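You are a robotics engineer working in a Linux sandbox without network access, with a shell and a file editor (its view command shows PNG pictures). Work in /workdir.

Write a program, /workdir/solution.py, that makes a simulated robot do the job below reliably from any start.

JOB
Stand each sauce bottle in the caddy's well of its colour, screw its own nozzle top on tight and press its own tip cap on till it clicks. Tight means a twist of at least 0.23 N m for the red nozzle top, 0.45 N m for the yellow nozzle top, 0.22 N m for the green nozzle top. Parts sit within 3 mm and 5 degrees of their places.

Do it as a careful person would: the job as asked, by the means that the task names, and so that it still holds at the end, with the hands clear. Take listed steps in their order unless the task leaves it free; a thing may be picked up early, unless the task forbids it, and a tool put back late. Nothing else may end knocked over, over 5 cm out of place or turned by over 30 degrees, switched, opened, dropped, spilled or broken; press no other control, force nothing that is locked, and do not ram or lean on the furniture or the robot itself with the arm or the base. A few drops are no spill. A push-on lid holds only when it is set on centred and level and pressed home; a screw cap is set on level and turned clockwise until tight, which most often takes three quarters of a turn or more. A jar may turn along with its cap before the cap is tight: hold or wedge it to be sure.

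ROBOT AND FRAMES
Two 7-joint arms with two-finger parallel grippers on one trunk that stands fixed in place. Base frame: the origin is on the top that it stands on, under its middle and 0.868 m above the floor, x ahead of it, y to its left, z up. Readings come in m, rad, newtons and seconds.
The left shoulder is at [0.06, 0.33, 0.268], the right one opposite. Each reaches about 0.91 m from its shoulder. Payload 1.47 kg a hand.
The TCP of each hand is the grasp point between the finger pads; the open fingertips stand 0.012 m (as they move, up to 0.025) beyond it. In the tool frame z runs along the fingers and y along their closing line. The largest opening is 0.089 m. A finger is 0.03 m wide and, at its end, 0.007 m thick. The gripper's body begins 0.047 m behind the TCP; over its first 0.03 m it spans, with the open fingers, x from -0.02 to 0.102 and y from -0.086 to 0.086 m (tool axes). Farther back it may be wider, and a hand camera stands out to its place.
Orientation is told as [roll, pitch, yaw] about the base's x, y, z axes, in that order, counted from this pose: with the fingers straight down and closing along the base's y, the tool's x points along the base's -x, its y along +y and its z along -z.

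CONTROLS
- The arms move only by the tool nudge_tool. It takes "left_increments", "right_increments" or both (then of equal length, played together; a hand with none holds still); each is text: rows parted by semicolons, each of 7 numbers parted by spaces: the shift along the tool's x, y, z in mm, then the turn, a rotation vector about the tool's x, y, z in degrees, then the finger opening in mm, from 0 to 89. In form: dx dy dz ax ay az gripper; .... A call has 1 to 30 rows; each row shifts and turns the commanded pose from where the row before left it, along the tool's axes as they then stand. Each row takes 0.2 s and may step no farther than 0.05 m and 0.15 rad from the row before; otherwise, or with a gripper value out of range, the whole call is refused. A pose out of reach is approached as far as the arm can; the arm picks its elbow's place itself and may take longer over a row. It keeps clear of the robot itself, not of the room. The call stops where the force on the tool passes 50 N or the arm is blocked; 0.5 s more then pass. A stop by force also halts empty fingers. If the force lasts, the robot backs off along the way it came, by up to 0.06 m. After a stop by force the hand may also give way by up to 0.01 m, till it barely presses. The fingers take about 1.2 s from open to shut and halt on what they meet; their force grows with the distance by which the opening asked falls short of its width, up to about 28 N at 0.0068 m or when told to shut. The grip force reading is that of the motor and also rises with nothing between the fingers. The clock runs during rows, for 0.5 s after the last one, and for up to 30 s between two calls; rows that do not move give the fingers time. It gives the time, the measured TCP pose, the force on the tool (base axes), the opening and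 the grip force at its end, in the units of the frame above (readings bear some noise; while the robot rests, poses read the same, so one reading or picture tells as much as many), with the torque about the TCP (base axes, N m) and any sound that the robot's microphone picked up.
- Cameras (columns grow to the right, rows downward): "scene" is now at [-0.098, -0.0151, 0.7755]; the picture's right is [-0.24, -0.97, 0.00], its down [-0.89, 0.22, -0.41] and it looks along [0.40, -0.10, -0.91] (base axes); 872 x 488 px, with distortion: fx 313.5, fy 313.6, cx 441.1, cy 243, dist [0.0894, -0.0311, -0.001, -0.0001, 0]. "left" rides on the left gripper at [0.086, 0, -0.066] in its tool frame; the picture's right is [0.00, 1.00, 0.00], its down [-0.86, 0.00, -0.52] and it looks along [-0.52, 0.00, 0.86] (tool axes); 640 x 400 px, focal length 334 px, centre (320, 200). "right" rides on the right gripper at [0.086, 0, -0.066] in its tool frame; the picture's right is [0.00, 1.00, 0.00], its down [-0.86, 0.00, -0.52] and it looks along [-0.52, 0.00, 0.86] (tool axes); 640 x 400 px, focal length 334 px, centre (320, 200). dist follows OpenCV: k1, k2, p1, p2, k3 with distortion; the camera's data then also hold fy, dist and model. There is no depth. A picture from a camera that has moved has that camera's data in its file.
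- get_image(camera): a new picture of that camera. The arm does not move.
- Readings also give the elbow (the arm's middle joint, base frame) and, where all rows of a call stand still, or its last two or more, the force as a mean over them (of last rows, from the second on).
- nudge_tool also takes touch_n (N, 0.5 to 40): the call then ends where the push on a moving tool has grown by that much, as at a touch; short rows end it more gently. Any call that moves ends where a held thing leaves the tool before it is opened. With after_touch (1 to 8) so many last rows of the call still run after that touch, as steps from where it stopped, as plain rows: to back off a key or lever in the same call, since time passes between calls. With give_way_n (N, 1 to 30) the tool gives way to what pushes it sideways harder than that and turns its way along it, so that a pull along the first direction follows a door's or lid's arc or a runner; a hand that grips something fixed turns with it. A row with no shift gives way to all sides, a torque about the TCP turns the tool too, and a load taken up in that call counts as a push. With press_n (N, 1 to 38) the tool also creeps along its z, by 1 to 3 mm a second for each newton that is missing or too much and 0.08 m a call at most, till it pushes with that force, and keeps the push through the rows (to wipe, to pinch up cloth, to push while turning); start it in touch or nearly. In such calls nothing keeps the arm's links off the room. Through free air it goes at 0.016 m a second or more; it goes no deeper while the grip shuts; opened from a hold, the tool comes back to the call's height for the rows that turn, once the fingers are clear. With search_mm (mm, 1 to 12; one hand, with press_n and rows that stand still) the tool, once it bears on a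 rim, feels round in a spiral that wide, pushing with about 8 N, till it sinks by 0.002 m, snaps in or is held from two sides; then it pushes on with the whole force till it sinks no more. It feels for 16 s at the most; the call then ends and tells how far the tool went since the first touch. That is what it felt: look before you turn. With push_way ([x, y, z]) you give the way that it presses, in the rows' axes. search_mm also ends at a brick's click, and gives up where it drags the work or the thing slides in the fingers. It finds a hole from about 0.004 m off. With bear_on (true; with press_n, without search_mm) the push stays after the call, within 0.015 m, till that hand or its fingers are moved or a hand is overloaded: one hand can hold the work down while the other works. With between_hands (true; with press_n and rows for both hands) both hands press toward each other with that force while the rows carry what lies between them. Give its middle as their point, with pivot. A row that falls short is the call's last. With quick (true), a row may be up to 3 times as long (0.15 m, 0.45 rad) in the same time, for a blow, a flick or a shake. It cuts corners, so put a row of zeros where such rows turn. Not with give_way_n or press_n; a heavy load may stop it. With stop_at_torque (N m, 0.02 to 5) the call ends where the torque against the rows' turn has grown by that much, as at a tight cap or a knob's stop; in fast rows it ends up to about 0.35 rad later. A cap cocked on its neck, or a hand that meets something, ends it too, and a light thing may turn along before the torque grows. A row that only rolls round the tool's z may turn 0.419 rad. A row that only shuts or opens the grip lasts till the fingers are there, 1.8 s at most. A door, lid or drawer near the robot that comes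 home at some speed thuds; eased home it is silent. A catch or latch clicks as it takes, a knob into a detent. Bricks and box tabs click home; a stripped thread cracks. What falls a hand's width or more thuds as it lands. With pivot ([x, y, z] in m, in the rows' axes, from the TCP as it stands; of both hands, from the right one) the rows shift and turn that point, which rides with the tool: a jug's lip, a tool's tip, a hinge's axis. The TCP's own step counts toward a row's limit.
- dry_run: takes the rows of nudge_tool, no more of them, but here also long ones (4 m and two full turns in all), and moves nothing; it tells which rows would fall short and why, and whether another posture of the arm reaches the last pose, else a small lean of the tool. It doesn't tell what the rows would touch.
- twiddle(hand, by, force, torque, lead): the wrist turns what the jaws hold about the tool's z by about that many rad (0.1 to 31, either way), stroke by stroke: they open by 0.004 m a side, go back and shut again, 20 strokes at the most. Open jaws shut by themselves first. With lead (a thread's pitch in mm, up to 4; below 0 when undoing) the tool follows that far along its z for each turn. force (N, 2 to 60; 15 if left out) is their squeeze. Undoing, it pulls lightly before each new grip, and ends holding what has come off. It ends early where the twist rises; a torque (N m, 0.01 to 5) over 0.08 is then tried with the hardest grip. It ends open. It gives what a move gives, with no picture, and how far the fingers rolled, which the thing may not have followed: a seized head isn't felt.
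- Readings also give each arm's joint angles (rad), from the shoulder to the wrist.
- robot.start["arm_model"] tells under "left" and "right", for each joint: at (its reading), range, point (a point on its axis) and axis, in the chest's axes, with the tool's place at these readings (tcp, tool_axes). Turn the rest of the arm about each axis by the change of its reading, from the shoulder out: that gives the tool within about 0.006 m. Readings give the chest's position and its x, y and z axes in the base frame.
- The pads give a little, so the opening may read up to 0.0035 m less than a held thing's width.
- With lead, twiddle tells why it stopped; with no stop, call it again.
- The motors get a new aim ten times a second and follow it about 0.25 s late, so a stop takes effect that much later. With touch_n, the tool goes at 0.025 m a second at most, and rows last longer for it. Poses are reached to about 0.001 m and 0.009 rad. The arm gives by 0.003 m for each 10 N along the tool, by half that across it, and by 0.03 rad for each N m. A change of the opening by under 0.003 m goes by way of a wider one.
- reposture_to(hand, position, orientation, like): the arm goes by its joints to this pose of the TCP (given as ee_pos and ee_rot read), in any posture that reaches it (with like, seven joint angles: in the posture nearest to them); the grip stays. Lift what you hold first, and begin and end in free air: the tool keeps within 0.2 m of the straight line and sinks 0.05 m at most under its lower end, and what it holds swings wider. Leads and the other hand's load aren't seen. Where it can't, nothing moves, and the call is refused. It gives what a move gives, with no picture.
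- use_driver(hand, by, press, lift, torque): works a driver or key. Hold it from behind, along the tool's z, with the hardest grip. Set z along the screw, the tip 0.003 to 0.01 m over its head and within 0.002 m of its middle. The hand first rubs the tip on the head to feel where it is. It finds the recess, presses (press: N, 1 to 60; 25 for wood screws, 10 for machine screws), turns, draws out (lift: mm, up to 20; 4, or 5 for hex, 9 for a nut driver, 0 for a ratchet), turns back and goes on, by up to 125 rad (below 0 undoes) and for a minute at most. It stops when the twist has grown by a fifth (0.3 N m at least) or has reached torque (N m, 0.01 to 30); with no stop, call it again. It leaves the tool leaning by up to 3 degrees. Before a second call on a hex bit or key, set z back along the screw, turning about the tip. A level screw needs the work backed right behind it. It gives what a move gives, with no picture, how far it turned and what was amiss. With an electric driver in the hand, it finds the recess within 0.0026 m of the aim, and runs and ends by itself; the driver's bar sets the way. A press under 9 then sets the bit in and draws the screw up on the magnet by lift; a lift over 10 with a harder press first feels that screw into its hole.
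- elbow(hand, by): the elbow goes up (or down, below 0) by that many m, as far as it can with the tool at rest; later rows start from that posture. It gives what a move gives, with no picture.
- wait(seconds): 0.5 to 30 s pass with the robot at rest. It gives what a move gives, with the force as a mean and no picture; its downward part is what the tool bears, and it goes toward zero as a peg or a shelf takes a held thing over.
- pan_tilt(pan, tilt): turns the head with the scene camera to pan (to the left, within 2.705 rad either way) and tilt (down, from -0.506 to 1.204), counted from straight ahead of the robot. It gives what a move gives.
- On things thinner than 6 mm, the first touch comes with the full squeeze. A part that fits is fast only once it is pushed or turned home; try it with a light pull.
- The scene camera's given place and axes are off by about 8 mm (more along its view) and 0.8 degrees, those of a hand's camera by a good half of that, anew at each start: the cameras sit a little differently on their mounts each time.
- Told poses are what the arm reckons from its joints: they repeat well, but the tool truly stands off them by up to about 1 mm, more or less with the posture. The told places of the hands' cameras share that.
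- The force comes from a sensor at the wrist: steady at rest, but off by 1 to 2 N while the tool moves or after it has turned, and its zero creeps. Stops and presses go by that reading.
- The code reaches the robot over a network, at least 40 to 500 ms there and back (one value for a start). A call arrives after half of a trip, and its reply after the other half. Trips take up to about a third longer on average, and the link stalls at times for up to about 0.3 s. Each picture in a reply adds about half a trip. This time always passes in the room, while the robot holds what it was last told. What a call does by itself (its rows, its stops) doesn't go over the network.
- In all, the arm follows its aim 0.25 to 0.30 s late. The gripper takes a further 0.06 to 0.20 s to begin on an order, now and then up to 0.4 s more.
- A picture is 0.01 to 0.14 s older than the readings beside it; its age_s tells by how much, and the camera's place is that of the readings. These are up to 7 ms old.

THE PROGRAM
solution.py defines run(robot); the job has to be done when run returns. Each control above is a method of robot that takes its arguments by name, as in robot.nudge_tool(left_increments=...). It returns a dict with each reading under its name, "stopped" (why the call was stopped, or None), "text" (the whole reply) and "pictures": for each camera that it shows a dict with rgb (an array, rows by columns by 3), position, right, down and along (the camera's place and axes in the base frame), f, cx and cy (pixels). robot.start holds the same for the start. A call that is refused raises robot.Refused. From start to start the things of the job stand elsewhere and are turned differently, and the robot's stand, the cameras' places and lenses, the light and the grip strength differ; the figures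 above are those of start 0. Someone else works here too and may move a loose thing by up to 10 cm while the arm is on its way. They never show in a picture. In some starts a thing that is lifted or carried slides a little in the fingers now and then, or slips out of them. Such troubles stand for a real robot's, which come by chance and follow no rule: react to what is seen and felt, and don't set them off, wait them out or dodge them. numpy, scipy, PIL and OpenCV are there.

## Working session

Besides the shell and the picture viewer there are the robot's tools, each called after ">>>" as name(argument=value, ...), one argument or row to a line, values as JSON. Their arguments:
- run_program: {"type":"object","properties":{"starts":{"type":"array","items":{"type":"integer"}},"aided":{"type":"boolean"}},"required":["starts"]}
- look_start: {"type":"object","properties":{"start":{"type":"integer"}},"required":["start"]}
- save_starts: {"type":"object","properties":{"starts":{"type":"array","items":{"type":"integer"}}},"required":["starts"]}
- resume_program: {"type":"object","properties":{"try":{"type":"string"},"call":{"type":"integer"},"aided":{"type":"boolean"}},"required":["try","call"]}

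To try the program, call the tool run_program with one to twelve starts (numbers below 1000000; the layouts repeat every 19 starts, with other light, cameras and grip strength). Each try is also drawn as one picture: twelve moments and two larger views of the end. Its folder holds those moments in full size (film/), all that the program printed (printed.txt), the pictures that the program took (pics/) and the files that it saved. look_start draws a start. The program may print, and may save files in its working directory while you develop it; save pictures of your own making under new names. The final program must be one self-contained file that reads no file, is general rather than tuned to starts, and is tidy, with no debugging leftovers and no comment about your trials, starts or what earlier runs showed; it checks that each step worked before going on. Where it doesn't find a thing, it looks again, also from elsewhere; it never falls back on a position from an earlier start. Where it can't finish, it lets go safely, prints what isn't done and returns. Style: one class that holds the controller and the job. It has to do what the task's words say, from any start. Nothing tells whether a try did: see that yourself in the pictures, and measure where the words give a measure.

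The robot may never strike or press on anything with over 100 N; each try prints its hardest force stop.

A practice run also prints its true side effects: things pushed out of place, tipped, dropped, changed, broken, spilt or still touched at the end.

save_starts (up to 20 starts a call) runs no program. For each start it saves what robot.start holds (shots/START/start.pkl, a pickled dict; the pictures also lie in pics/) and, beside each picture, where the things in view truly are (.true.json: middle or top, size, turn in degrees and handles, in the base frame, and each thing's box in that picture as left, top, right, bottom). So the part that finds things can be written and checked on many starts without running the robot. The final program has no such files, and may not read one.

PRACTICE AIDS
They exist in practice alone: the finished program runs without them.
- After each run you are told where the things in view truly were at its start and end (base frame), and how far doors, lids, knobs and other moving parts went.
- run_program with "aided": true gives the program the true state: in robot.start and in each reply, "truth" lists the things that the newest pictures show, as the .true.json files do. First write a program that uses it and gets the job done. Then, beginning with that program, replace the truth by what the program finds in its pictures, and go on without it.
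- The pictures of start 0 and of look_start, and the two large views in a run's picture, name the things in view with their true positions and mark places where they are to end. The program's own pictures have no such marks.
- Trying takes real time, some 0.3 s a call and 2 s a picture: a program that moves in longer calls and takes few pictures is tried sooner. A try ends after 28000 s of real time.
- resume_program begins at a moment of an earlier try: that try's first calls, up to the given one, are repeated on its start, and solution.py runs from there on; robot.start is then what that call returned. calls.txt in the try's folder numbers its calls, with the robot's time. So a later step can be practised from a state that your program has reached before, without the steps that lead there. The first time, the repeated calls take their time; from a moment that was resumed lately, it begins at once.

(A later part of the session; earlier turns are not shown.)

>>> run_program(
  starts=[20,22,24,27,29,31,34,11,13,14,16,17],
  aided=true,
)

```text
start 20: the program ran to its end; ended at 1002 s after 554 calls; force stops 0; side effects: none; picture: runs/024_start20/film.png
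truly, at the start (base frame, m): red sauce bottle middle [0.287, -0.527, 0.073], turned -177.0 degrees; yellow sauce bottle middle [0.149, -0.213, 0.073], turned -26.0 degrees; green sauce bottle middle [0.132, -0.1, 0.073], turned -77.0 degrees; red nozzle top middle [0.343, 0.089, 0.025], turned -171.0 degrees; red tip cap middle [0.222, -0.603, 0.011], turned -177.0 degrees; yellow nozzle top middle [0.076, -0.495, 0.025], turned -19.0 degrees; yellow tip cap middle [0.34, -0.135, 0.011], turned 16.0 degrees; green nozzle top middle [0.166, -0.39, 0.025], turned -112.0 degrees; green tip cap middle [0.282, -0.635, 0.011], turned -56.0 degrees; fork middle [0.59, -0.121, 0.025], turned 68.0 degrees; fork middle [0.641, -0.102, 0.022], turned 144.0 degrees; fork middle [0.498, -0.234, 0.022], turned 20.0 degrees; fork middle [0.658, -0.225, 0.022], turned -34.0 degrees; large wooden board middle [0.604, -0.263, 0.006], turned -90.0 degrees; spoon middle [0.678, -0.272, 0.018], turned -15.0 degrees; slotted spoon middle [0.53, -0.347, 0.022], turned -105.0 degrees
truly, at the end (base frame, m): red sauce bottle middle [0.286, -0.243, 0.08], turned -172.0 degrees; yellow sauce bottle middle [0.286, -0.331, 0.08], turned -5.0 degrees; green sauce bottle middle [0.286, -0.418, 0.08], turned 159.0 degrees; red nozzle top middle [0.286, -0.243, 0.162], turned 148.0 degrees; red tip cap middle [0.286, -0.243, 0.182], turned -117.0 degrees; yellow nozzle top middle [0.286, -0.331, 0.162], turned 12.0 degrees; yellow tip cap middle [0.286, -0.331, 0.182], turned -13.0 degrees; green nozzle top middle [0.286, -0.418, 0.162], turned -125.0 degrees; green tip cap middle [0.286, -0.418, 0.182], turned -25.0 degrees
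The green nozzle top took a twist of 0.39 N m.
The yellow nozzle top took a twist of 0.72 N m.
The red nozzle top took a twist of 0.40 N m.
Trouble: no free way for the left arm.
Trouble: no free way for the left arm.
Trouble: no free way for the left arm.
The red nozzle top took a twist of 0.69 N m.
Trouble: no free way for the left arm.
Trouble: no free way for the left arm.
The red nozzle top took a twist of 0.41 N m.
Trouble: no free way for the left arm.
Trouble: no free way for the left arm.
The red nozzle top took a twist of 0.54 N m.
All done.

start 22: the program ran to its end; ended at 1017 s after 555 calls; force stops 0; side effects: none; picture: runs/024_start22/film.png
truly, at the start (base frame, m): red sauce bottle middle [0.171, -0.195, 0.073], turned -44.0 degrees; yellow sauce bottle middle [0.184, -0.095, 0.073], turned -169.0 degrees; green sauce bottle middle [0.179, 0.121, 0.073], turned 158.0 degrees; red nozzle top middle [0.226, 0.036, 0.025], turned -90.0 degrees; red tip cap middle [0.175, -0.444, 0.011], turned -179.0 degrees; yellow nozzle top middle [0.218, -0.384, 0.025], turned -8.0 degrees; yellow tip cap middle [0.099, -0.086, 0.011], turned 97.0 degrees; green nozzle top middle [0.258, -0.457, 0.025], turned 104.0 degrees; green tip cap middle [0.353, -0.349, 0.011], turned -90.0 degrees; fork middle [0.498, -0.084, 0.022], turned 20.0 degrees; fork middle [0.59, 0.029, 0.025], turned 68.0 degrees; large wooden board middle [0.605, -0.113, 0.006], turned -90.0 degrees; slotted spoon middle [0.53, -0.197, 0.022], turned -105.0 degrees; fork middle [0.641, 0.048, 0.022], turned 144.0 degrees; fork middle [0.658, -0.075, 0.022], turned -34.0 degrees; bottle caddy middle [0.285, -0.18, 0.026], turned -90.0 degrees
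truly, at the end (base frame, m): red sauce bottle middle [0.285, -0.09, 0.08], turned -48.0 degrees; yellow sauce bottle middle [0.286, -0.179, 0.08], turned -177.0 degrees; green sauce bottle middle [0.287, -0.266, 0.08], turned 163.0 degrees; red nozzle top middle [0.285, -0.09, 0.162], turned -27.0 degrees; red tip cap middle [0.285, -0.09, 0.182], turned -132.0 degrees; yellow nozzle top middle [0.286, -0.179, 0.162], turned 17.0 degrees; yellow tip cap middle [0.286, -0.179, 0.182], turned -110.0 degrees; green nozzle top middle [0.287, -0.266, 0.162], turned 131.0 degrees; green tip cap middle [0.287, -0.266, 0.182], turned -95.0 degrees
The green nozzle top took a twist of 0.36 N m.
The yellow nozzle top took a twist of 0.73 N m.
Trouble: the caddy is not where it was.
Trouble: the caddy is not where it was.
The red nozzle top took a twist of 0.41 N m.
All done.

start 24: the program ran to its end; ended at 1251 s after 676 calls; force stops 0; side effects: none; picture: runs/024_start24/film.png
truly, at the start (base frame, m): red sauce bottle middle [0.136, -0.185, 0.073], turned 6.0 degrees; yellow sauce bottle middle [0.318, 0.096, 0.073], turned -12.0 degrees; green sauce bottle middle [0.161, 0.13, 0.073], turned 33.0 degrees; red nozzle top middle [0.188, -0.058, 0.025], turned 81.0 degrees; red tip cap middle [0.167, -0.314, 0.011], turned 45.0 degrees; yellow nozzle top middle [0.213, -0.569, 0.025], turned 37.0 degrees; yellow tip cap middle [0.201, -0.264, 0.011], turned 7.0 degrees; green nozzle top middle [0.273, -0.705, 0.025], turned 123.0 degrees; green tip cap middle [0.265, -0.448, 0.011], turned 140.0 degrees; fork middle [0.498, -0.134, 0.022], turned 20.0 degrees; fork middle [0.59, -0.021, 0.025], turned 68.0 degrees; fork middle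 [0.641, -0.002, 0.022], turned 144.0 degrees; large wooden board middle [0.605, -0.163, 0.006], turned -90.0 degrees; slotted spoon middle [0.53, -0.247, 0.022], turned -105.0 degrees; fork middle [0.658, -0.125, 0.022], turned -34.0 degrees; bottle caddy middle [0.285, -0.23, 0.026], turned -90.0 degrees
truly, at the end (base frame, m): red sauce bottle middle [0.287, -0.14, 0.08], turned 9.0 degrees; yellow sauce bottle middle [0.285, -0.228, 0.08], turned -41.0 degrees; green sauce bottle middle [0.285, -0.316, 0.08], turned 37.0 degrees; red nozzle top middle [0.287, -0.14, 0.162], turned 91.0 degrees; red tip cap middle [0.167, -0.314, 0.011], turned 45.0 degrees; yellow nozzle top middle [0.285, -0.228, 0.162], turned 122.0 degrees; yellow tip cap middle [0.285, -0.228, 0.182], turned -53.0 degrees; green nozzle top middle [0.285, -0.316, 0.162], turned 132.0 degrees; green tip cap middle [0.285, -0.316, 0.182], turned 154.0 degrees
Trouble: neither hand can get at the red tip cap.
Trouble: neither hand can get at the red tip cap.
The green nozzle top took a twist of 0.40 N m.
The yellow nozzle top took a twist of 0.80 N m.
The red nozzle top took a twist of 0.41 N m.
Trouble: neither hand can get at the red tip cap.
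Trouble: neither hand can get at the red tip cap.
Trouble: neither hand can get at the red tip cap.
Trouble: neither hand can get at the red tip cap.
Trouble: neither hand can get at the red tip cap.
Trouble: neither hand can get at the red tip cap.
Trouble: neither hand can get at the red tip cap.
Trouble: neither hand can get at the red tip cap.
Trouble: neither hand can get at the red tip cap.
Trouble: neither hand can get at the red tip cap.
Trouble: neither hand can get at the red tip cap.
Trouble: neither hand can get at the red tip cap.
Not done: red tip cap.

start 27: the program ran to its end; ended at 948 s after 497 calls; force stops 0; side effects: none; picture: runs/024_start27/film.png
truly, at the start (base frame, m): red sauce bottle middle [0.307, -0.461, 0.073], turned -93.0 degrees; yellow sauce bottle middle [0.288, -0.049, 0.073], turned 116.0 degrees; green sauce bottle middle [0.187, -0.216, 0.073], turned -26.0 degrees; red nozzle top middle [0.087, 0.064, 0.025], turned 10.0 degrees; red tip cap middle [0.249, -0.546, 0.011], turned 124.0 degrees; yellow nozzle top middle [0.337, -0.6, 0.025], turned -18.0 degrees; yellow tip cap middle [0.192, -0.126, 0.011], turned -151.0 degrees; green nozzle top middle [0.182, -0.329, 0.025], turned 21.0 degrees; green tip cap middle [0.191, -0.44, 0.011], turned -35.0 degrees; fork middle [0.59, -0.071, 0.025], turned 68.0 degrees; fork middle [0.498, -0.184, 0.022], turned 20.0 degrees; fork middle [0.641, -0.052, 0.022], turned 144.0 degrees; large wooden board middle [0.605, -0.213, 0.006], turned -90.0 degrees; fork middle [0.658, -0.175, 0.022], turned -34.0 degrees; slotted spoon middle [0.53, -0.297, 0.022], turned -105.0 degrees; bottle caddy middle [0.285, -0.28, 0.026], turned -90.0 degrees
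truly, at the end (base frame, m): red sauce bottle middle [0.286, -0.191, 0.08], turned 8.0 degrees; yellow sauce bottle middle [0.286, -0.279, 0.08], turned 104.0 degrees; green sauce bottle middle [0.284, -0.367, 0.08], turned -6.0 degrees; red nozzle top middle [0.286, -0.191, 0.162], turned 30.0 degrees; red tip cap middle [0.286, -0.191, 0.182], turned -176.0 degrees; yellow nozzle top middle [0.286, -0.279, 0.162], turned -94.0 degrees; yellow tip cap middle [0.286, -0.279, 0.182], turned 104.0 degrees; green nozzle top middle [0.284, -0.367, 0.162], turned 34.0 degrees; green tip cap middle [0.284, -0.367, 0.182], turned -19.0 degrees
The green nozzle top took a twist of 0.38 N m.
The yellow nozzle top took a twist of 0.70 N m.
The red nozzle top took a twist of 0.38 N m.
All done.

start 29: the program ran to its end; ended at 907 s after 497 calls; force stops 0; side effects: none; picture: runs/024_start29/film.png
truly, at the start (base frame, m): red sauce bottle middle [0.178, -0.214, 0.073], turned -51.0 degrees; yellow sauce bottle middle [0.134, -0.032, 0.073], turned -131.0 degrees; green sauce bottle middle [0.232, -0.025, 0.073], turned 20.0 degrees; red nozzle top middle [0.316, -0.03, 0.025], turned 36.0 degrees; red tip cap middle [0.295, -0.541, 0.011], turned -97.0 degrees; yellow nozzle top middle [0.147, -0.623, 0.025], turned 160.0 degrees; yellow tip cap middle [0.163, 0.065, 0.011], turned -145.0 degrees; green nozzle top middle [0.391, -0.527, 0.025], turned -61.0 degrees; green tip cap middle [0.211, -0.336, 0.011], turned -75.0 degrees; fork middle [0.498, -0.134, 0.022], turned 20.0 degrees; fork middle [0.59, -0.021, 0.025], turned 68.0 degrees; fork middle [0.641, -0.002, 0.022], turned 144.0 degrees; large wooden board middle [0.604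, -0.163, 0.006], turned -90.0 degrees; fork middle [0.658, -0.125, 0.022], turned -34.0 degrees; slotted spoon middle [0.53, -0.247, 0.022], turned -105.0 degrees; bottle caddy middle [0.285, -0.23, 0.026], turned -90.0 degrees
truly, at the end (base frame, m): red sauce bottle middle [0.285, -0.143, 0.08], turned -46.0 degrees; yellow sauce bottle middle [0.284, -0.231, 0.08], turned -75.0 degrees; green sauce bottle middle [0.286, -0.319, 0.08], turned -25.0 degrees; red nozzle top middle [0.285, -0.143, 0.162], turned 109.0 degrees; red tip cap middle [0.285, -0.143, 0.182], turned -38.0 degrees; yellow nozzle top middle [0.284, -0.231, 0.162], turned 164.0 degrees; yellow tip cap middle [0.284, -0.231, 0.182], turned -160.0 degrees; green nozzle top middle [0.286, -0.319, 0.162], turned -39.0 degrees; green tip cap middle [0.286, -0.319, 0.182], turned -91.0 degrees
The green nozzle top took a twist of 0.40 N m.
The yellow nozzle top took a twist of 0.72 N m.
Trouble: the caddy is not where it was.
Trouble: the caddy is not where it was.
The red nozzle top took a twist of 0.39 N m.
All done.

start 31: the program ran to its end; ended at 939 s after 463 calls; force stops 0; side effects: none; picture: runs/024_start31/film.png
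truly, at the start (base frame, m): red sauce bottle middle [0.327, -0.437, 0.073], turned -108.0 degrees; yellow sauce bottle middle [0.328, -0.015, 0.073], turned 87.0 degrees; green sauce bottle middle [0.149, -0.265, 0.073], turned -78.0 degrees; red nozzle top middle [0.146, 0.069, 0.025], turned 61.0 degrees; red tip cap middle [0.345, -0.515, 0.011], turned -174.0 degrees; yellow nozzle top middle [0.168, -0.339, 0.025], turned -94.0 degrees; yellow tip cap middle [0.296, 0.087, 0.011], turned 17.0 degrees; slotted spoon middle [0.53, -0.247, 0.022], turned -105.0 degrees; fork middle [0.498, -0.134, 0.022], turned 20.0 degrees; fork middle [0.59, -0.021, 0.025], turned 68.0 degrees; fork middle [0.641, -0.002, 0.022], turned 144.0 degrees; bottle caddy middle [0.285, -0.23, 0.026], turned -90.0 degrees; large wooden board middle [0.605, -0.163, 0.006], turned -90.0 degrees; fork middle [0.658, -0.125, 0.022], turned -34.0 degrees; spoon middle [0.678, -0.172, 0.018], turned -15.0 degrees
truly, at the end (base frame, m): red sauce bottle middle [0.285, -0.142, 0.08], turned -23.0 degrees; yellow sauce bottle middle [0.285, -0.229, 0.08], turned 57.0 degrees; green sauce bottle middle [0.285, -0.319, 0.08], turned -84.0 degrees; red nozzle top middle [0.285, -0.142, 0.162], turned 109.0 degrees; red tip cap middle [0.285, -0.142, 0.182], turned -130.0 degrees; yellow nozzle top middle [0.168, -0.339, 0.025], turned -94.0 degrees; yellow tip cap middle [0.296, 0.087, 0.011], turned 17.0 degrees; green nozzle top middle [0.285, -0.319, 0.162], turned 1.0 degrees; green tip cap middle [0.285, -0.319, 0.182], turned -16.0 degrees
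Trouble: neither hand can get at the yellow nozzle top.
Trouble: neither hand can get at the yellow nozzle top.
The green nozzle top took a twist of 0.37 N m.
Trouble: neither hand can get at the yellow nozzle top.
Trouble: neither hand can get at the yellow nozzle top.
Trouble: neither hand can get at the yellow nozzle top.
Trouble: neither hand can get at the yellow nozzle top.
Trouble: neither hand can get at the yellow nozzle top.
Trouble: neither hand can get at the yellow nozzle top.
The red nozzle top took a twist of 0.38 N m.
Trouble: neither hand can get at the yellow nozzle top.
Trouble: neither hand can get at the yellow nozzle top.
Trouble: neither hand can get at the yellow nozzle top.
Trouble: neither hand can get at the yellow nozzle top.
Trouble: neither hand can get at the yellow nozzle top.
Trouble: neither hand can get at the yellow nozzle top.
Not done: yellow nozzle top, yellow tip cap.

start 34: the program ran to its end; ended at 979 s after 513 calls; force stops 0; side effects: none; picture: runs/024_start34/film.png
truly, at the start (base frame, m): red sauce bottle middle [0.054, -0.198, 0.073], turned -103.0 degrees; yellow sauce bottle middle [0.248, 0.09, 0.073], turned 12.0 degrees; green sauce bottle middle [0.163, 0.098, 0.073], turned -176.0 degrees; red nozzle top middle [0.109, -0.123, 0.025], turned -176.0 degrees; red tip cap middle [0.116, -0.237, 0.011], turned 52.0 degrees; yellow nozzle top middle [0.215, -0.549, 0.025], turned -147.0 degrees; yellow tip cap middle [0.168, -0.073, 0.011], turned -168.0 degrees; green nozzle top middle [0.273, -0.644, 0.025], turned 162.0 degrees; green tip cap middle [0.218, -0.631, 0.011], turned 77.0 degrees; fork middle [0.448, -0.084, 0.022], turned 20.0 degrees; fork middle [0.54, 0.029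, 0.025], turned 68.0 degrees; large wooden board middle [0.554, -0.113, 0.006], turned -90.0 degrees; fork middle [0.608, -0.075, 0.022], turned -34.0 degrees; fork middle [0.591, 0.048, 0.022], turned 144.0 degrees; slotted spoon middle [0.48, -0.197, 0.022], turned -105.0 degrees; spoon middle [0.628, -0.122, 0.018], turned -15.0 degrees
truly, at the end (base frame, m): red sauce bottle middle [0.234, -0.093, 0.08], turned -93.0 degrees; yellow sauce bottle middle [0.235, -0.18, 0.08], turned -29.0 degrees; green sauce bottle middle [0.235, -0.269, 0.08], turned 167.0 degrees; red nozzle top middle [0.234, -0.093, 0.162], turned -67.0 degrees; red tip cap middle [0.234, -0.093, 0.182], turned 22.0 degrees; yellow nozzle top middle [0.235, -0.18, 0.162], turned 79.0 degrees; yellow tip cap middle [0.235, -0.18, 0.182], turned 163.0 degrees; green nozzle top middle [0.235, -0.269, 0.162], turned -161.0 degrees; green tip cap middle [0.235, -0.269, 0.182], turned 32.0 degrees
The green nozzle top took a twist of 0.39 N m.
The yellow nozzle top took a twist of 0.69 N m.
The red nozzle top took a twist of 0.39 N m.
All done.

start 11: the program ran to its end; ended at 971 s after 516 calls; force stops 0; side effects: none; picture: runs/024_start11/film.png
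truly, at the start (base frame, m): red sauce bottle middle [0.171, -0.207, 0.073], turned 134.0 degrees; yellow sauce bottle middle [0.148, -0.117, 0.073], turned 71.0 degrees; green sauce bottle middle [0.331, 0.064, 0.073], turned 104.0 degrees; red nozzle top middle [0.233, 0.037, 0.025], turned 164.0 degrees; red tip cap middle [0.188, -0.524, 0.011], turned -21.0 degrees; yellow nozzle top middle [0.259, -0.685, 0.025], turned -136.0 degrees; yellow tip cap middle [0.233, 0.185, 0.011], turned 52.0 degrees; green nozzle top middle [0.309, -0.504, 0.025], turned -151.0 degrees; green tip cap middle [0.371, -0.522, 0.011], turned 71.0 degrees; fork middle [0.498, -0.134, 0.022], turned 20.0 degrees; fork middle [0.59, -0.021, 0.025], turned 68.0 degrees; fork middle [0.641, -0.002, 0.022], turned 144.0 degrees; large wooden board middle [0.605, -0.163, 0.006], turned -90.0 degrees; fork middle [0.658, -0.125, 0.022], turned -34.0 degrees; slotted spoon middle [0.53, -0.247, 0.022], turned -105.0 degrees; bottle caddy middle [0.285, -0.23, 0.026], turned -90.0 degrees
truly, at the end (base frame, m): red sauce bottle middle [0.286, -0.14, 0.08], turned 137.0 degrees; yellow sauce bottle middle [0.287, -0.228, 0.08], turned 45.0 degrees; green sauce bottle middle [0.287, -0.318, 0.08], turned -163.0 degrees; red nozzle top middle [0.286, -0.14, 0.162], turned -141.0 degrees; red tip cap middle [0.286, -0.14, 0.182], turned 40.0 degrees; yellow nozzle top middle [0.287, -0.228, 0.162], turned -142.0 degrees; yellow tip cap middle [0.287, -0.228, 0.182], turned 37.0 degrees; green nozzle top middle [0.287, -0.318, 0.162], turned -163.0 degrees; green tip cap middle [0.287, -0.318, 0.182], turned 101.0 degrees
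Trouble: the green sauce bottle slipped out.
The green nozzle top took a twist of 0.36 N m.
The yellow nozzle top took a twist of 0.73 N m.
Trouble: the caddy is not where it was.
Trouble: the caddy is not where it was.
The red nozzle top took a twist of 0.38 N m.
All done.

start 13: the program ran to its end; ended at 1214 s after 565 calls; force stops 0; side effects: none; picture: runs/024_start13/film.png
truly, at the start (base frame, m): red sauce bottle middle [0.171, -0.337, 0.073], turned -126.0 degrees; yellow sauce bottle middle [0.336, 0.128, 0.073], turned -93.0 degrees; green sauce bottle middle [0.132, -0.141, 0.073], turned -56.0 degrees; red nozzle top middle [0.174, 0.088, 0.025], turned 115.0 degrees; red tip cap middle [0.316, -0.569, 0.011], turned -102.0 degrees; yellow tip cap middle [0.168, 0.001, 0.011], turned -25.0 degrees; green nozzle top middle [0.113, -0.432, 0.025], turned 17.0 degrees; green tip cap middle [0.225, -0.445, 0.011], turned -126.0 degrees; fork middle [0.498, -0.084, 0.022], turned 20.0 degrees; bottle caddy middle [0.285, -0.18, 0.026], turned -90.0 degrees; slotted spoon middle [0.53, -0.197, 0.022], turned -105.0 degrees; fork middle [0.59, 0.029, 0.025], turned 68.0 degrees; large wooden board middle [0.605, -0.113, 0.006], turned -90.0 degrees; fork middle [0.641, 0.048, 0.022], turned 144.0 degrees; fork middle [0.658, -0.075, 0.022], turned -34.0 degrees; spoon middle [0.678, -0.122, 0.018], turned -15.0 degrees
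truly, at the end (base frame, m): red sauce bottle middle [0.285, -0.093, 0.08], turned -24.0 degrees; yellow sauce bottle middle [0.286, -0.179, 0.08], turned -116.0 degrees; green sauce bottle middle [0.286, -0.268, 0.08], turned -106.0 degrees; red nozzle top middle [0.285, -0.093, 0.162], turned 99.0 degrees; red tip cap middle [0.285, -0.093, 0.182], turned -12.0 degrees; yellow nozzle top middle [0.286, -0.179, 0.162], turned -107.0 degrees; yellow tip cap middle [0.286, -0.179, 0.182], turned -50.0 degrees; green nozzle top middle [0.286, -0.268, 0.162], turned 74.0 degrees; green tip cap middle [0.286, -0.268, 0.182], turned -66.0 degrees
The green nozzle top took a twist of 0.38 N m.
The yellow nozzle top took a twist of 0.74 N m.
Trouble: the caddy is not where it was.
Trouble: the caddy is not where it was.
Trouble: the red nozzle top slipped out.
The red nozzle top took a twist of 0.38 N m.
All done.

start 14: the program ran to its end; ended at 1037 s after 529 calls; force stops 0; side effects: none; picture: runs/024_start14/film.png
truly, at the start (base frame, m): red sauce bottle middle [0.217, -0.414, 0.073], turned 115.0 degrees; yellow sauce bottle middle [0.128, 0.091, 0.073], turned 68.0 degrees; green sauce bottle middle [0.084, -0.068, 0.073], turned -69.0 degrees; red nozzle top middle [0.251, 0.007, 0.025], turned -109.0 degrees; red tip cap middle [0.157, -0.255, 0.011], turned -106.0 degrees; yellow nozzle top middle [0.239, -0.539, 0.025], turned -144.0 degrees; yellow tip cap middle [0.153, -0.025, 0.011], turned -18.0 degrees; green nozzle top middle [0.122, -0.476, 0.025], turned 12.0 degrees; green tip cap middle [0.116, -0.627, 0.011], turned -107.0 degrees; fork middle [0.498, -0.134, 0.022], turned 20.0 degrees; bottle caddy middle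 [0.285, -0.23, 0.026], turned -90.0 degrees; fork middle [0.59, -0.021, 0.025], turned 68.0 degrees; slotted spoon middle [0.53, -0.247, 0.022], turned -105.0 degrees; fork middle [0.641, -0.002, 0.022], turned 144.0 degrees; large wooden board middle [0.604, -0.163, 0.006], turned -90.0 degrees; fork middle [0.658, -0.125, 0.022], turned -34.0 degrees
truly, at the end (base frame, m): red sauce bottle middle [0.285, -0.141, 0.08], turned -109.0 degrees; yellow sauce bottle middle [0.287, -0.229, 0.08], turned 85.0 degrees; green sauce bottle middle [0.285, -0.317, 0.08], turned -174.0 degrees; red nozzle top middle [0.285, -0.141, 0.162], turned -53.0 degrees; red tip cap middle [0.285, -0.141, 0.182], turned -92.0 degrees; yellow nozzle top middle [0.287, -0.229, 0.162], turned -132.0 degrees; yellow tip cap middle [0.287, -0.229, 0.182], turned -63.0 degrees; green nozzle top middle [0.285, -0.317, 0.162], turned 35.0 degrees; green tip cap middle [0.285, -0.317, 0.182], turned -32.0 degrees
The green nozzle top took a twist of 0.36 N m.
The yellow nozzle top took a twist of 0.71 N m.
Trouble: the caddy is not where it was.
Trouble: the caddy is not where it was.
The red nozzle top took a twist of 0.38 N m.
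All done.

start 16: the program ran to its end; ended at 1005 s after 474 calls; force stops 0; side effects: none; picture: runs/024_start16/film.png
truly, at the start (base frame, m): red sauce bottle middle [0.249, -0.441, 0.073], turned 89.0 degrees; yellow sauce bottle middle [0.299, 0.0, 0.073], turned -164.0 degrees; green sauce bottle middle [0.167, -0.309, 0.073], turned 120.0 degrees; red nozzle top middle [0.088, 0.075, 0.025], turned -85.0 degrees; red tip cap middle [0.348, -0.417, 0.011], turned 148.0 degrees; yellow nozzle top middle [0.145, -0.526, 0.025], turned -103.0 degrees; yellow tip cap middle [0.294, 0.118, 0.011], turned 21.0 degrees; green nozzle top middle [0.089, -0.435, 0.025], turned -46.0 degrees; green tip cap middle [0.346, -0.609, 0.011], turned -123.0 degrees; fork middle [0.498, -0.134, 0.022], turned 20.0 degrees; fork middle [0.59, -0.021, 0.025], turned 68.0 degrees; fork middle [0.641, -0.002, 0.022], turned 144.0 degrees; large wooden board middle [0.605, -0.163, 0.006], turned -90.0 degrees; fork middle [0.658, -0.125, 0.022], turned -34.0 degrees; slotted spoon middle [0.53, -0.247, 0.022], turned -105.0 degrees; bottle caddy middle [0.285, -0.23, 0.026], turned -90.0 degrees
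truly, at the end (base frame, m): red sauce bottle middle [0.285, -0.142, 0.08], turned -178.0 degrees; yellow sauce bottle middle [0.284, -0.232, 0.08], turned 137.0 degrees; green sauce bottle middle [0.286, -0.317, 0.08], turned 145.0 degrees; red nozzle top middle [0.285, -0.142, 0.162], turned -166.0 degrees; red tip cap middle [0.285, -0.142, 0.182], turned 179.0 degrees; yellow nozzle top middle [0.284, -0.232, 0.162], turned -33.0 degrees; yellow tip cap middle [0.284, -0.232, 0.182], turned -24.0 degrees; green nozzle top middle [0.286, -0.317, 0.162], turned 92.0 degrees; green tip cap middle [0.286, -0.317, 0.182], turned -109.0 degrees
The green nozzle top took a twist of 0.36 N m.
The yellow nozzle top took a twist of 0.72 N m.
The red nozzle top took a twist of 0.39 N m.
All done.

start 17: the program ran to its end; ended at 1037 s after 546 calls; force stops 0; side effects: none; picture: runs/024_start17/film.png
truly, at the start (base frame, m): red sauce bottle middle [0.142, -0.2, 0.073], turned 55.0 degrees; yellow sauce bottle middle [0.334, 0.099, 0.073], turned -175.0 degrees; green sauce bottle middle [0.176, 0.006, 0.073], turned -49.0 degrees; red nozzle top middle [0.206, 0.197, 0.025], turned 120.0 degrees; red tip cap middle [0.369, -0.502, 0.011], turned 59.0 degrees; yellow nozzle top middle [0.254, -0.515, 0.025], turned -61.0 degrees; yellow tip cap middle [0.352, 0.179, 0.011], turned -160.0 degrees; green nozzle top middle [0.215, -0.432, 0.025], turned 37.0 degrees; green tip cap middle [0.175, -0.511, 0.011], turned 9.0 degrees; fork middle [0.498, -0.134, 0.022], turned 20.0 degrees; bottle caddy middle [0.285, -0.23, 0.026], turned -90.0 degrees; fork middle [0.59, -0.021, 0.025], turned 68.0 degrees; slotted spoon middle [0.53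, -0.247, 0.022], turned -105.0 degrees; large wooden board middle [0.605, -0.163, 0.006], turned -90.0 degrees; fork middle [0.641, -0.002, 0.022], turned 144.0 degrees; fork middle [0.658, -0.125, 0.022], turned -34.0 degrees
truly, at the end (base frame, m): red sauce bottle middle [0.286, -0.144, 0.08], turned 93.0 degrees; yellow sauce bottle middle [0.284, -0.231, 0.08], turned -158.0 degrees; green sauce bottle middle [0.286, -0.319, 0.08], turned -115.0 degrees; red nozzle top middle [0.286, -0.144, 0.162], turned -178.0 degrees; red tip cap middle [0.286, -0.144, 0.182], turned 119.0 degrees; yellow nozzle top middle [0.284, -0.231, 0.162], turned 28.0 degrees; yellow tip cap middle [0.284, -0.231, 0.182], turned -175.0 degrees; green nozzle top middle [0.286, -0.319, 0.162], turned 38.0 degrees; green tip cap middle [0.286, -0.319, 0.182], turned -6.0 degrees
The green nozzle top took a twist of 0.37 N m.
The yellow nozzle top took a twist of 0.68 N m.
Trouble: the caddy is not where it was.
Trouble: the caddy is not where it was.
The red nozzle top took a twist of 0.38 N m.
All done.
```

```bash
cd /workdir && grep -v '^  [0-9]' runs/024_start24/out.txt | head -50 | cut -c1-260; grep -n 'REFUSED\|dry_run' runs/024_start24/out.txt | head -12 | cut -c1-330
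```

```text
== survey  (call 0, cpu 1)
     seen scene rb 0.98 e22.1 [-12  -1   0]; rt 0.96 e22.9 [-13  -1   0]; yb 0.93 e25.6 [-11  -3   0]; gb 0.97 e22.7 [-11  -2   0]
     seen right yt 0.95 e11.8 [-1  3  0]; gt 1.00 e10.7 [-1  2  0]; gc 0.95 e13.0 [ 0  4 -1]
     seen left 
     seen scene rb 1.00 e21.2 [-12  -1   0]; rt 1.00 e21.2 [-13  -1   0]; yb 0.99 e22.8 [-11  -3   0]; gb 1.00 e21.3 [-10  -2   0]
     seen right rb 1.00 e11.3 [-2  2  0]; rt 1.00 e21.2 [-13  -1   0]; rc 0.97 e11.4 [ 1  0 -1]; yb 0.99 e22.8 [-11  -3   0]; yt 0.99 e11.2 [ 1 -2  0]; yc 0.86 e14.2 [ 1  0 -1]; gb 1.00 e21.3 [-10  -2   0]; gc 1.00 e10.2 [ 2 -1 -1]
     seen right rb 0.96 e11.1 [-2 -1  0]; rt 1.00 e10.8 [-2 -1  0]; rc 1.00 e9.7 [-1 -2 -1]; yb 0.86 e16.3 [-1  0  0]; yc 1.00 e9.7 [-2 -1 -1]; gb 1.00 e21.3 [-10  -2   0]
     seen right rb 1.00 e9.9 [0 0 0]; rt 1.00 e10.1 [ 1 -1  0]; rc 1.00 e9.5 [ 1 -1 -1]; yb 0.86 e16.3 [-1  0  0]; yc 1.00 e9.3 [ 1 -1 -1]; gc 1.00 e9.4 [ 2 -2 -1]
     seen right rb 1.00 e9.9 [0 0 0]; rt 0.99 e9.3 [1 2 0]; rc 1.00 e9.8 [ 1  2 -1]; yt 1.00 e11.6 [1 0 0]; yc 1.00 e9.3 [ 1  2 -1]; gc 1.00 e10.4 [ 2  0 -1]
     seen right rc 1.00 e9.9 [-2  3 -1]; yt 0.99 e12.0 [-2  3  0]; yc 0.99 e9.9 [-2  2 -1]; gc 1.00 e10.8 [-1  3 -1]
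     mount [0.0004 0.0025 0.0023] [ 0.0011 -0.0013 -0.006 ] {'red': array([ 0.2836, -0.1414]), 'yellow': array([ 0.2842, -0.2292]), 'green': array([ 0.2848, -0.3171])} [0.285, -0.23, 0.026]
     seen right rb 0.95 e3.4 [-1  0  0]; rt 1.00 e3.8 [-2  0  0]; rc 1.00 e2.5 [ 0  0 -1]; yb 0.85 e7.8 [-3  2  0]; yc 1.00 e2.5 [-2  1 -1]; gb 0.57 e19.5 [-4  0  0]
     seen right rb 1.00 e3.4 [-2  0  0]; rt 0.99 e3.8 [-2  0  0]; rc 1.00 e2.9 [ 0  0 -1]; yb 0.85 e7.8 [-3  2  0]; yc 0.99 e2.7 [-1  0 -1]; gc 1.00 e2.7 [ 1  1 -1]
     seen right rb 1.00 e3.4 [-2  0  0]; rt 0.99 e2.5 [-2  0  0]; rc 1.00 e3.2 [ 0  0 -1]; yt 1.00 e6.2 [2 0 0]; yc 1.00 e2.7 [ 0  0 -1]; gc 1.00 e2.7 [ 1  1 -1]
     seen right rc 1.00 e2.7 [ 0  0 -1]; yt 0.99 e5.3 [1 0 0]; yc 0.97 e2.6 [ 0 -1 -1]; gc 1.00 e2.7 [ 1  1 -1]
== look_at  (call 25, cpu 16)
     seen right rt 0.92 e2.7 [1 0 0]; yb 0.70 e6.5 [-1  1  0]; gb 1.00 e2.3 [-1  0  0]
== look_at  (call 29, cpu 16)
     seen right yt 0.54 e6.7 [-1  0  0]; gt 1.00 e2.3 [1 1 0]
== relay green tip cap (call 34, cpu 18)
== take green tip cap (call 34, cpu 18)
== pick right green tip cap (call 37, cpu 22)
     seen right rb 1.00 e3.4 [-2  0  0]; rt 0.92 e2.7 [1 0 0]; rc 1.00 e3.3 [-1  1 -1]; yt 0.79 e3.4 [0 1 0]; yc 0.97 e2.6 [ 0 -1 -1]; gb 1.00 e2.3 [-1  0  0]; gc 1.00 e1.7 [ 0  2 -1]
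     seen right gc 1.00 e1.3 [ 0  1 -1]
== set_down right (call 46, cpu 23)
     gauge [ 8.14 -0.   31.02] pitch -22.7 agree 0.46 score 0.41 green tip cap: err [-0.   1.1 -0.3] true [0.285, -0.491, 0.195] tilt 0
     seen right rb 1.00 e3.4 [-2  0  0]; rt 0.92 e2.7 [1 0 0]; rc 1.00 e3.9 [-1  1 -1]; yt 0.99 e2.2 [1 1 0]; yc 0.97 e2.6 [ 0 -1 -1]; gb 1.00 e2.3 [-1  0  0]
== relay yellow tip cap (call 54, cpu 26)
== take yellow tip cap (call 54, cpu 26)
== pick right yellow tip cap (call 57, cpu 28)
     seen right rb 0.89 e2.5 [-2  0  0]; rt 0.99 e2.7 [-2  1  0]; rc 1.00 e1.9 [ 0  0 -1]; yc 1.00 e1.9 [ 0  0 -1]; gc 1.00 e3.2 [ 0  2 -1]
     seen right rb 0.89 e2.5 [-2  0  0]; rc 1.00 e1.0 [ 0  0 -1]; yc 0.87 e1.4 [ 0  0 -1]
== set_down right (call 65, cpu 30)
     gauge [-7.01 -0.   31.03] pitch 21.8 agree 0.41 score 0.39 yellow tip cap: err [ 0.6  1.3 -1.1] true [0.105, -0.596, 0.196] tilt 0
     seen right yt 0.99 e2.0 [1 1 0]; gt 1.00 e2.6 [2 2 0]
== relay red tip cap (call 74, cpu 34)
== take red tip cap (call 74, cpu 34)
== take red sauce bottle (call 95, cpu 45)
== pick right red sauce bottle (call 98, cpu 47)
     seen right rb 0.92 e1.8 [-2  0  0]; rc 1.00 e1.0 [ 0  0 -1]; yt 0.99 e2.0 [1 1 0]; yc 0.87 e3.0 [ 1  1 -1]
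== set_down right (call 105, cpu 48)
     gauge [56.35 -0.   90.7 ] pitch -34.6 agree 0.64 score 0.51 red sauce bottle: err [-0.7  0.7 -0.9] true [0.166, -0.67, 0.258] tilt 0
     seen right 
== relay red tip cap (call 114, cpu 51)
== take red tip cap (call 114, cpu 51)
##### Trouble: neither hand can get at the red tip cap.
== relay red tip cap (call 132, cpu 59)
== take red tip cap (call 132, cpu 59)
##### Trouble: neither hand can get at the red tip cap.
== stand_bottle green sauce bottle (call 157, cpu 81)
89:  77 dry_run right hand would fall short: row 1, 2, 3, 4 (row 1: the arm would meet the robot's body; short by 0.073 m and 0.0 rad; another posture of the arm reaches the last pose)
92:  80 dry_run right hand would fall short: row 1, 2, 3, 4 (row 1: the arm would meet the robot's body; short by 0.07 m and 0.0 rad; another posture of the arm reaches the last pose)
96:  84 dry_run right hand would fall short: row 1, 2, 3, 4 (row 1: the arm would meet the robot's body; short by 0.154 m and 0.0 rad; another posture of the arm reaches the last pose)
100:  88 dry_run right hand would fall short: row 1, 2, 3, 4 (row 1: the arm would meet the robot's body; short by 0.145 m and 0.0 rad; another posture of the arm reaches the last pose)
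105:  93 dry_run right hand would fall short: row 1, 2, 3, 4 (row 1: the arm would meet the robot's body; short by 0.117 m and 0.0 rad; another posture of the arm reaches the last pose)
133:  117 dry_run right hand would fall short: row 1, 2, 3, 4 (row 1: the arm would meet the robot's body; short by 0.064 m and 0.0 rad; another posture of the arm reaches the last pose)
135:  119 dry_run right hand would fall short: row 1, 2, 3, 4 (row 1: the arm would meet the robot's body; short by 0.155 m and 0.0 rad; another posture of the arm reaches the last pose)
137:  121 dry_run right hand would fall short: row 1, 2, 3, 4 (row 1: the arm would meet the robot's body; short by 0.063 m and 0.0 rad; another posture of the arm reaches the last pose)
141:  125 dry_run right hand would fall short: row 1, 2, 3 (row 1: the arm would meet the robot's body; short by 0.027 m and 0.0 rad; another posture of the arm reaches the last pose)
145:  129 dry_run right hand would fall short: row 1, 2, 3, 4 (row 1: the arm would meet the robot's body; short by 0.174 m and 0.0 rad; another posture of the arm reaches the last pose)
154:  135 dry_run right hand would fall short: row 1, 2, 3, 4 (row 1: the arm would meet the robot's body; short by 0.064 m and 0.0 rad; another posture of the arm reaches the last pose)
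156:  137 dry_run right hand would fall short: row 1, 2, 3, 4 (row 1: the arm would meet the robot's body; short by 0.064 m and 0.0 rad; another posture of the arm reaches the last pose)
```

```bash
cd /workdir && grep -v '^  [0-9]' runs/024_start22/out.txt | grep -B12 -A22 'caddy is not' | head -60 | cut -c1-230; cat work/seg.sh
```

```text
     seen right yc 0.85 e2.5 [ 1 -1 -1]
     seen right yc 1.00 e1.1 [ 1  0 -1]
== line_up yellow tip cap (call 360, cpu 93)
     gauge [-0.84 -0.   29.18] pitch -0.4 agree 0.90 score 0.47 yellow tip cap: err [-0.1  0.  -1.7] true [0.285, -0.181, 0.232] tilt 0
     measure well [ 0.2854 -0.1801] [0.285, -0.18, 0.026] ['yellow sauce bottle: err [-0.4 -0.7 -0.5] true [0.286, -0.179, 0.08] tilt 0', 'yellow nozzle top: err [-0.   0.5  1.2] true [0.286, -0.179, 0.162] tilt 0'] [np.float64(0.
== insert  (call 369, cpu 95)
== stand_bottle red sauce bottle (call 378, cpu 95)
== take red sauce bottle (call 378, cpu 95)
== pick right red sauce bottle (call 381, cpu 97)
     seen right rb 0.93 e1.7 [1 0 0]
== line_up red sauce bottle (call 388, cpu 98)
     gauge [55.66 -0.   90.97] pitch -34.2 agree 0.82 score 0.43 red sauce bottle: err [-0.3 -0.2  0.1] true [0.286, -0.092, 0.272] tilt 1
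##### Trouble: the caddy is not where it was.
== stand_bottle red sauce bottle (call 397, cpu 100)
== line_up red sauce bottle (call 397, cpu 100)
     gauge [55.36  0.   91.18] pitch -34.0 agree 0.79 score 0.45 red sauce bottle: err [-0.5 -0.5 -0.1] true [0.286, -0.092, 0.272] tilt 1
##### Trouble: the caddy is not where it was.
== clear_hands  (call 405, cpu 102)
== set_down right (call 405, cpu 102)
     gauge [55.73 -0.   91.48] pitch -34.0 agree 0.75 score 0.56 red sauce bottle: err [-0.6  0.1 -0.7] true [0.301, -0.444, 0.258] tilt 1
     seen right 
== stand_bottle red sauce bottle (call 416, cpu 104)
== take red sauce bottle (call 416, cpu 104)
== pick right red sauce bottle (call 418, cpu 107)
     seen right rb 0.86 e2.2 [ 1  0 -1]
== line_up red sauce bottle (call 425, cpu 107)
     gauge [ 18.61   0.   106.86] pitch -11.2 agree 0.57 score 0.41 red sauce bottle: err [-0.3  0.2 -0.1] true [0.287, -0.094, 0.273] tilt 0
     measure well [ 0.2857 -0.0922] [0.285, -0.18, 0.026] [] []
== insert  (call 435, cpu 110)
== set_top red nozzle top (call 440, cpu 110)
== take red nozzle top (call 440, cpu 110)
== pick right red nozzle top (call 442, cpu 111)
     seen right rt 1.00 e1.8 [ 1 -1  0]
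     seen right rt 1.00 e1.2 [ 1 -1  0]
== line_up red nozzle top (call 451, cpu 111)
     gauge [-0.24  0.   26.36] pitch 0.1 agree 0.59 score 0.36 red nozzle top: err [-0.2 -0.2  0.1] true [0.286, -0.091, 0.244] tilt 0
     measure well [ 0.2854 -0.0917] [0.285, -0.18, 0.026] ['red sauce bottle: err [ 0.1  0.2 -0.5] true [0.287, -0.091, 0.08] tilt 0'] [np.float64(0.84), np.float64(0.86)]
== insert  (call 460, cpu 114)
== tighten red nozzle top (call 466, cpu 114)
#!/bin/bash
# seg.sh RUN from to : compact calls
awk -v a=$2 -v b=$3 '/^  [0-9]+ /{n=$1} n>=a&&n<=b' runs/$1/out.txt | sed -E 's/ q\[[^]]*\]//; s/\[0.0, 0.0, 0.0, 0.0, 0.0, 0.0\]/0/; s/-?0\.0,/0,/g; s/, /,/g; s/(right|left) joints allow.*//' | sed "s/the force on the tool changed.*\(INHAND\|$\)/touch \1/; s/stopped in //; s/(right hand): //" | cut -c1-${4:-250}
```

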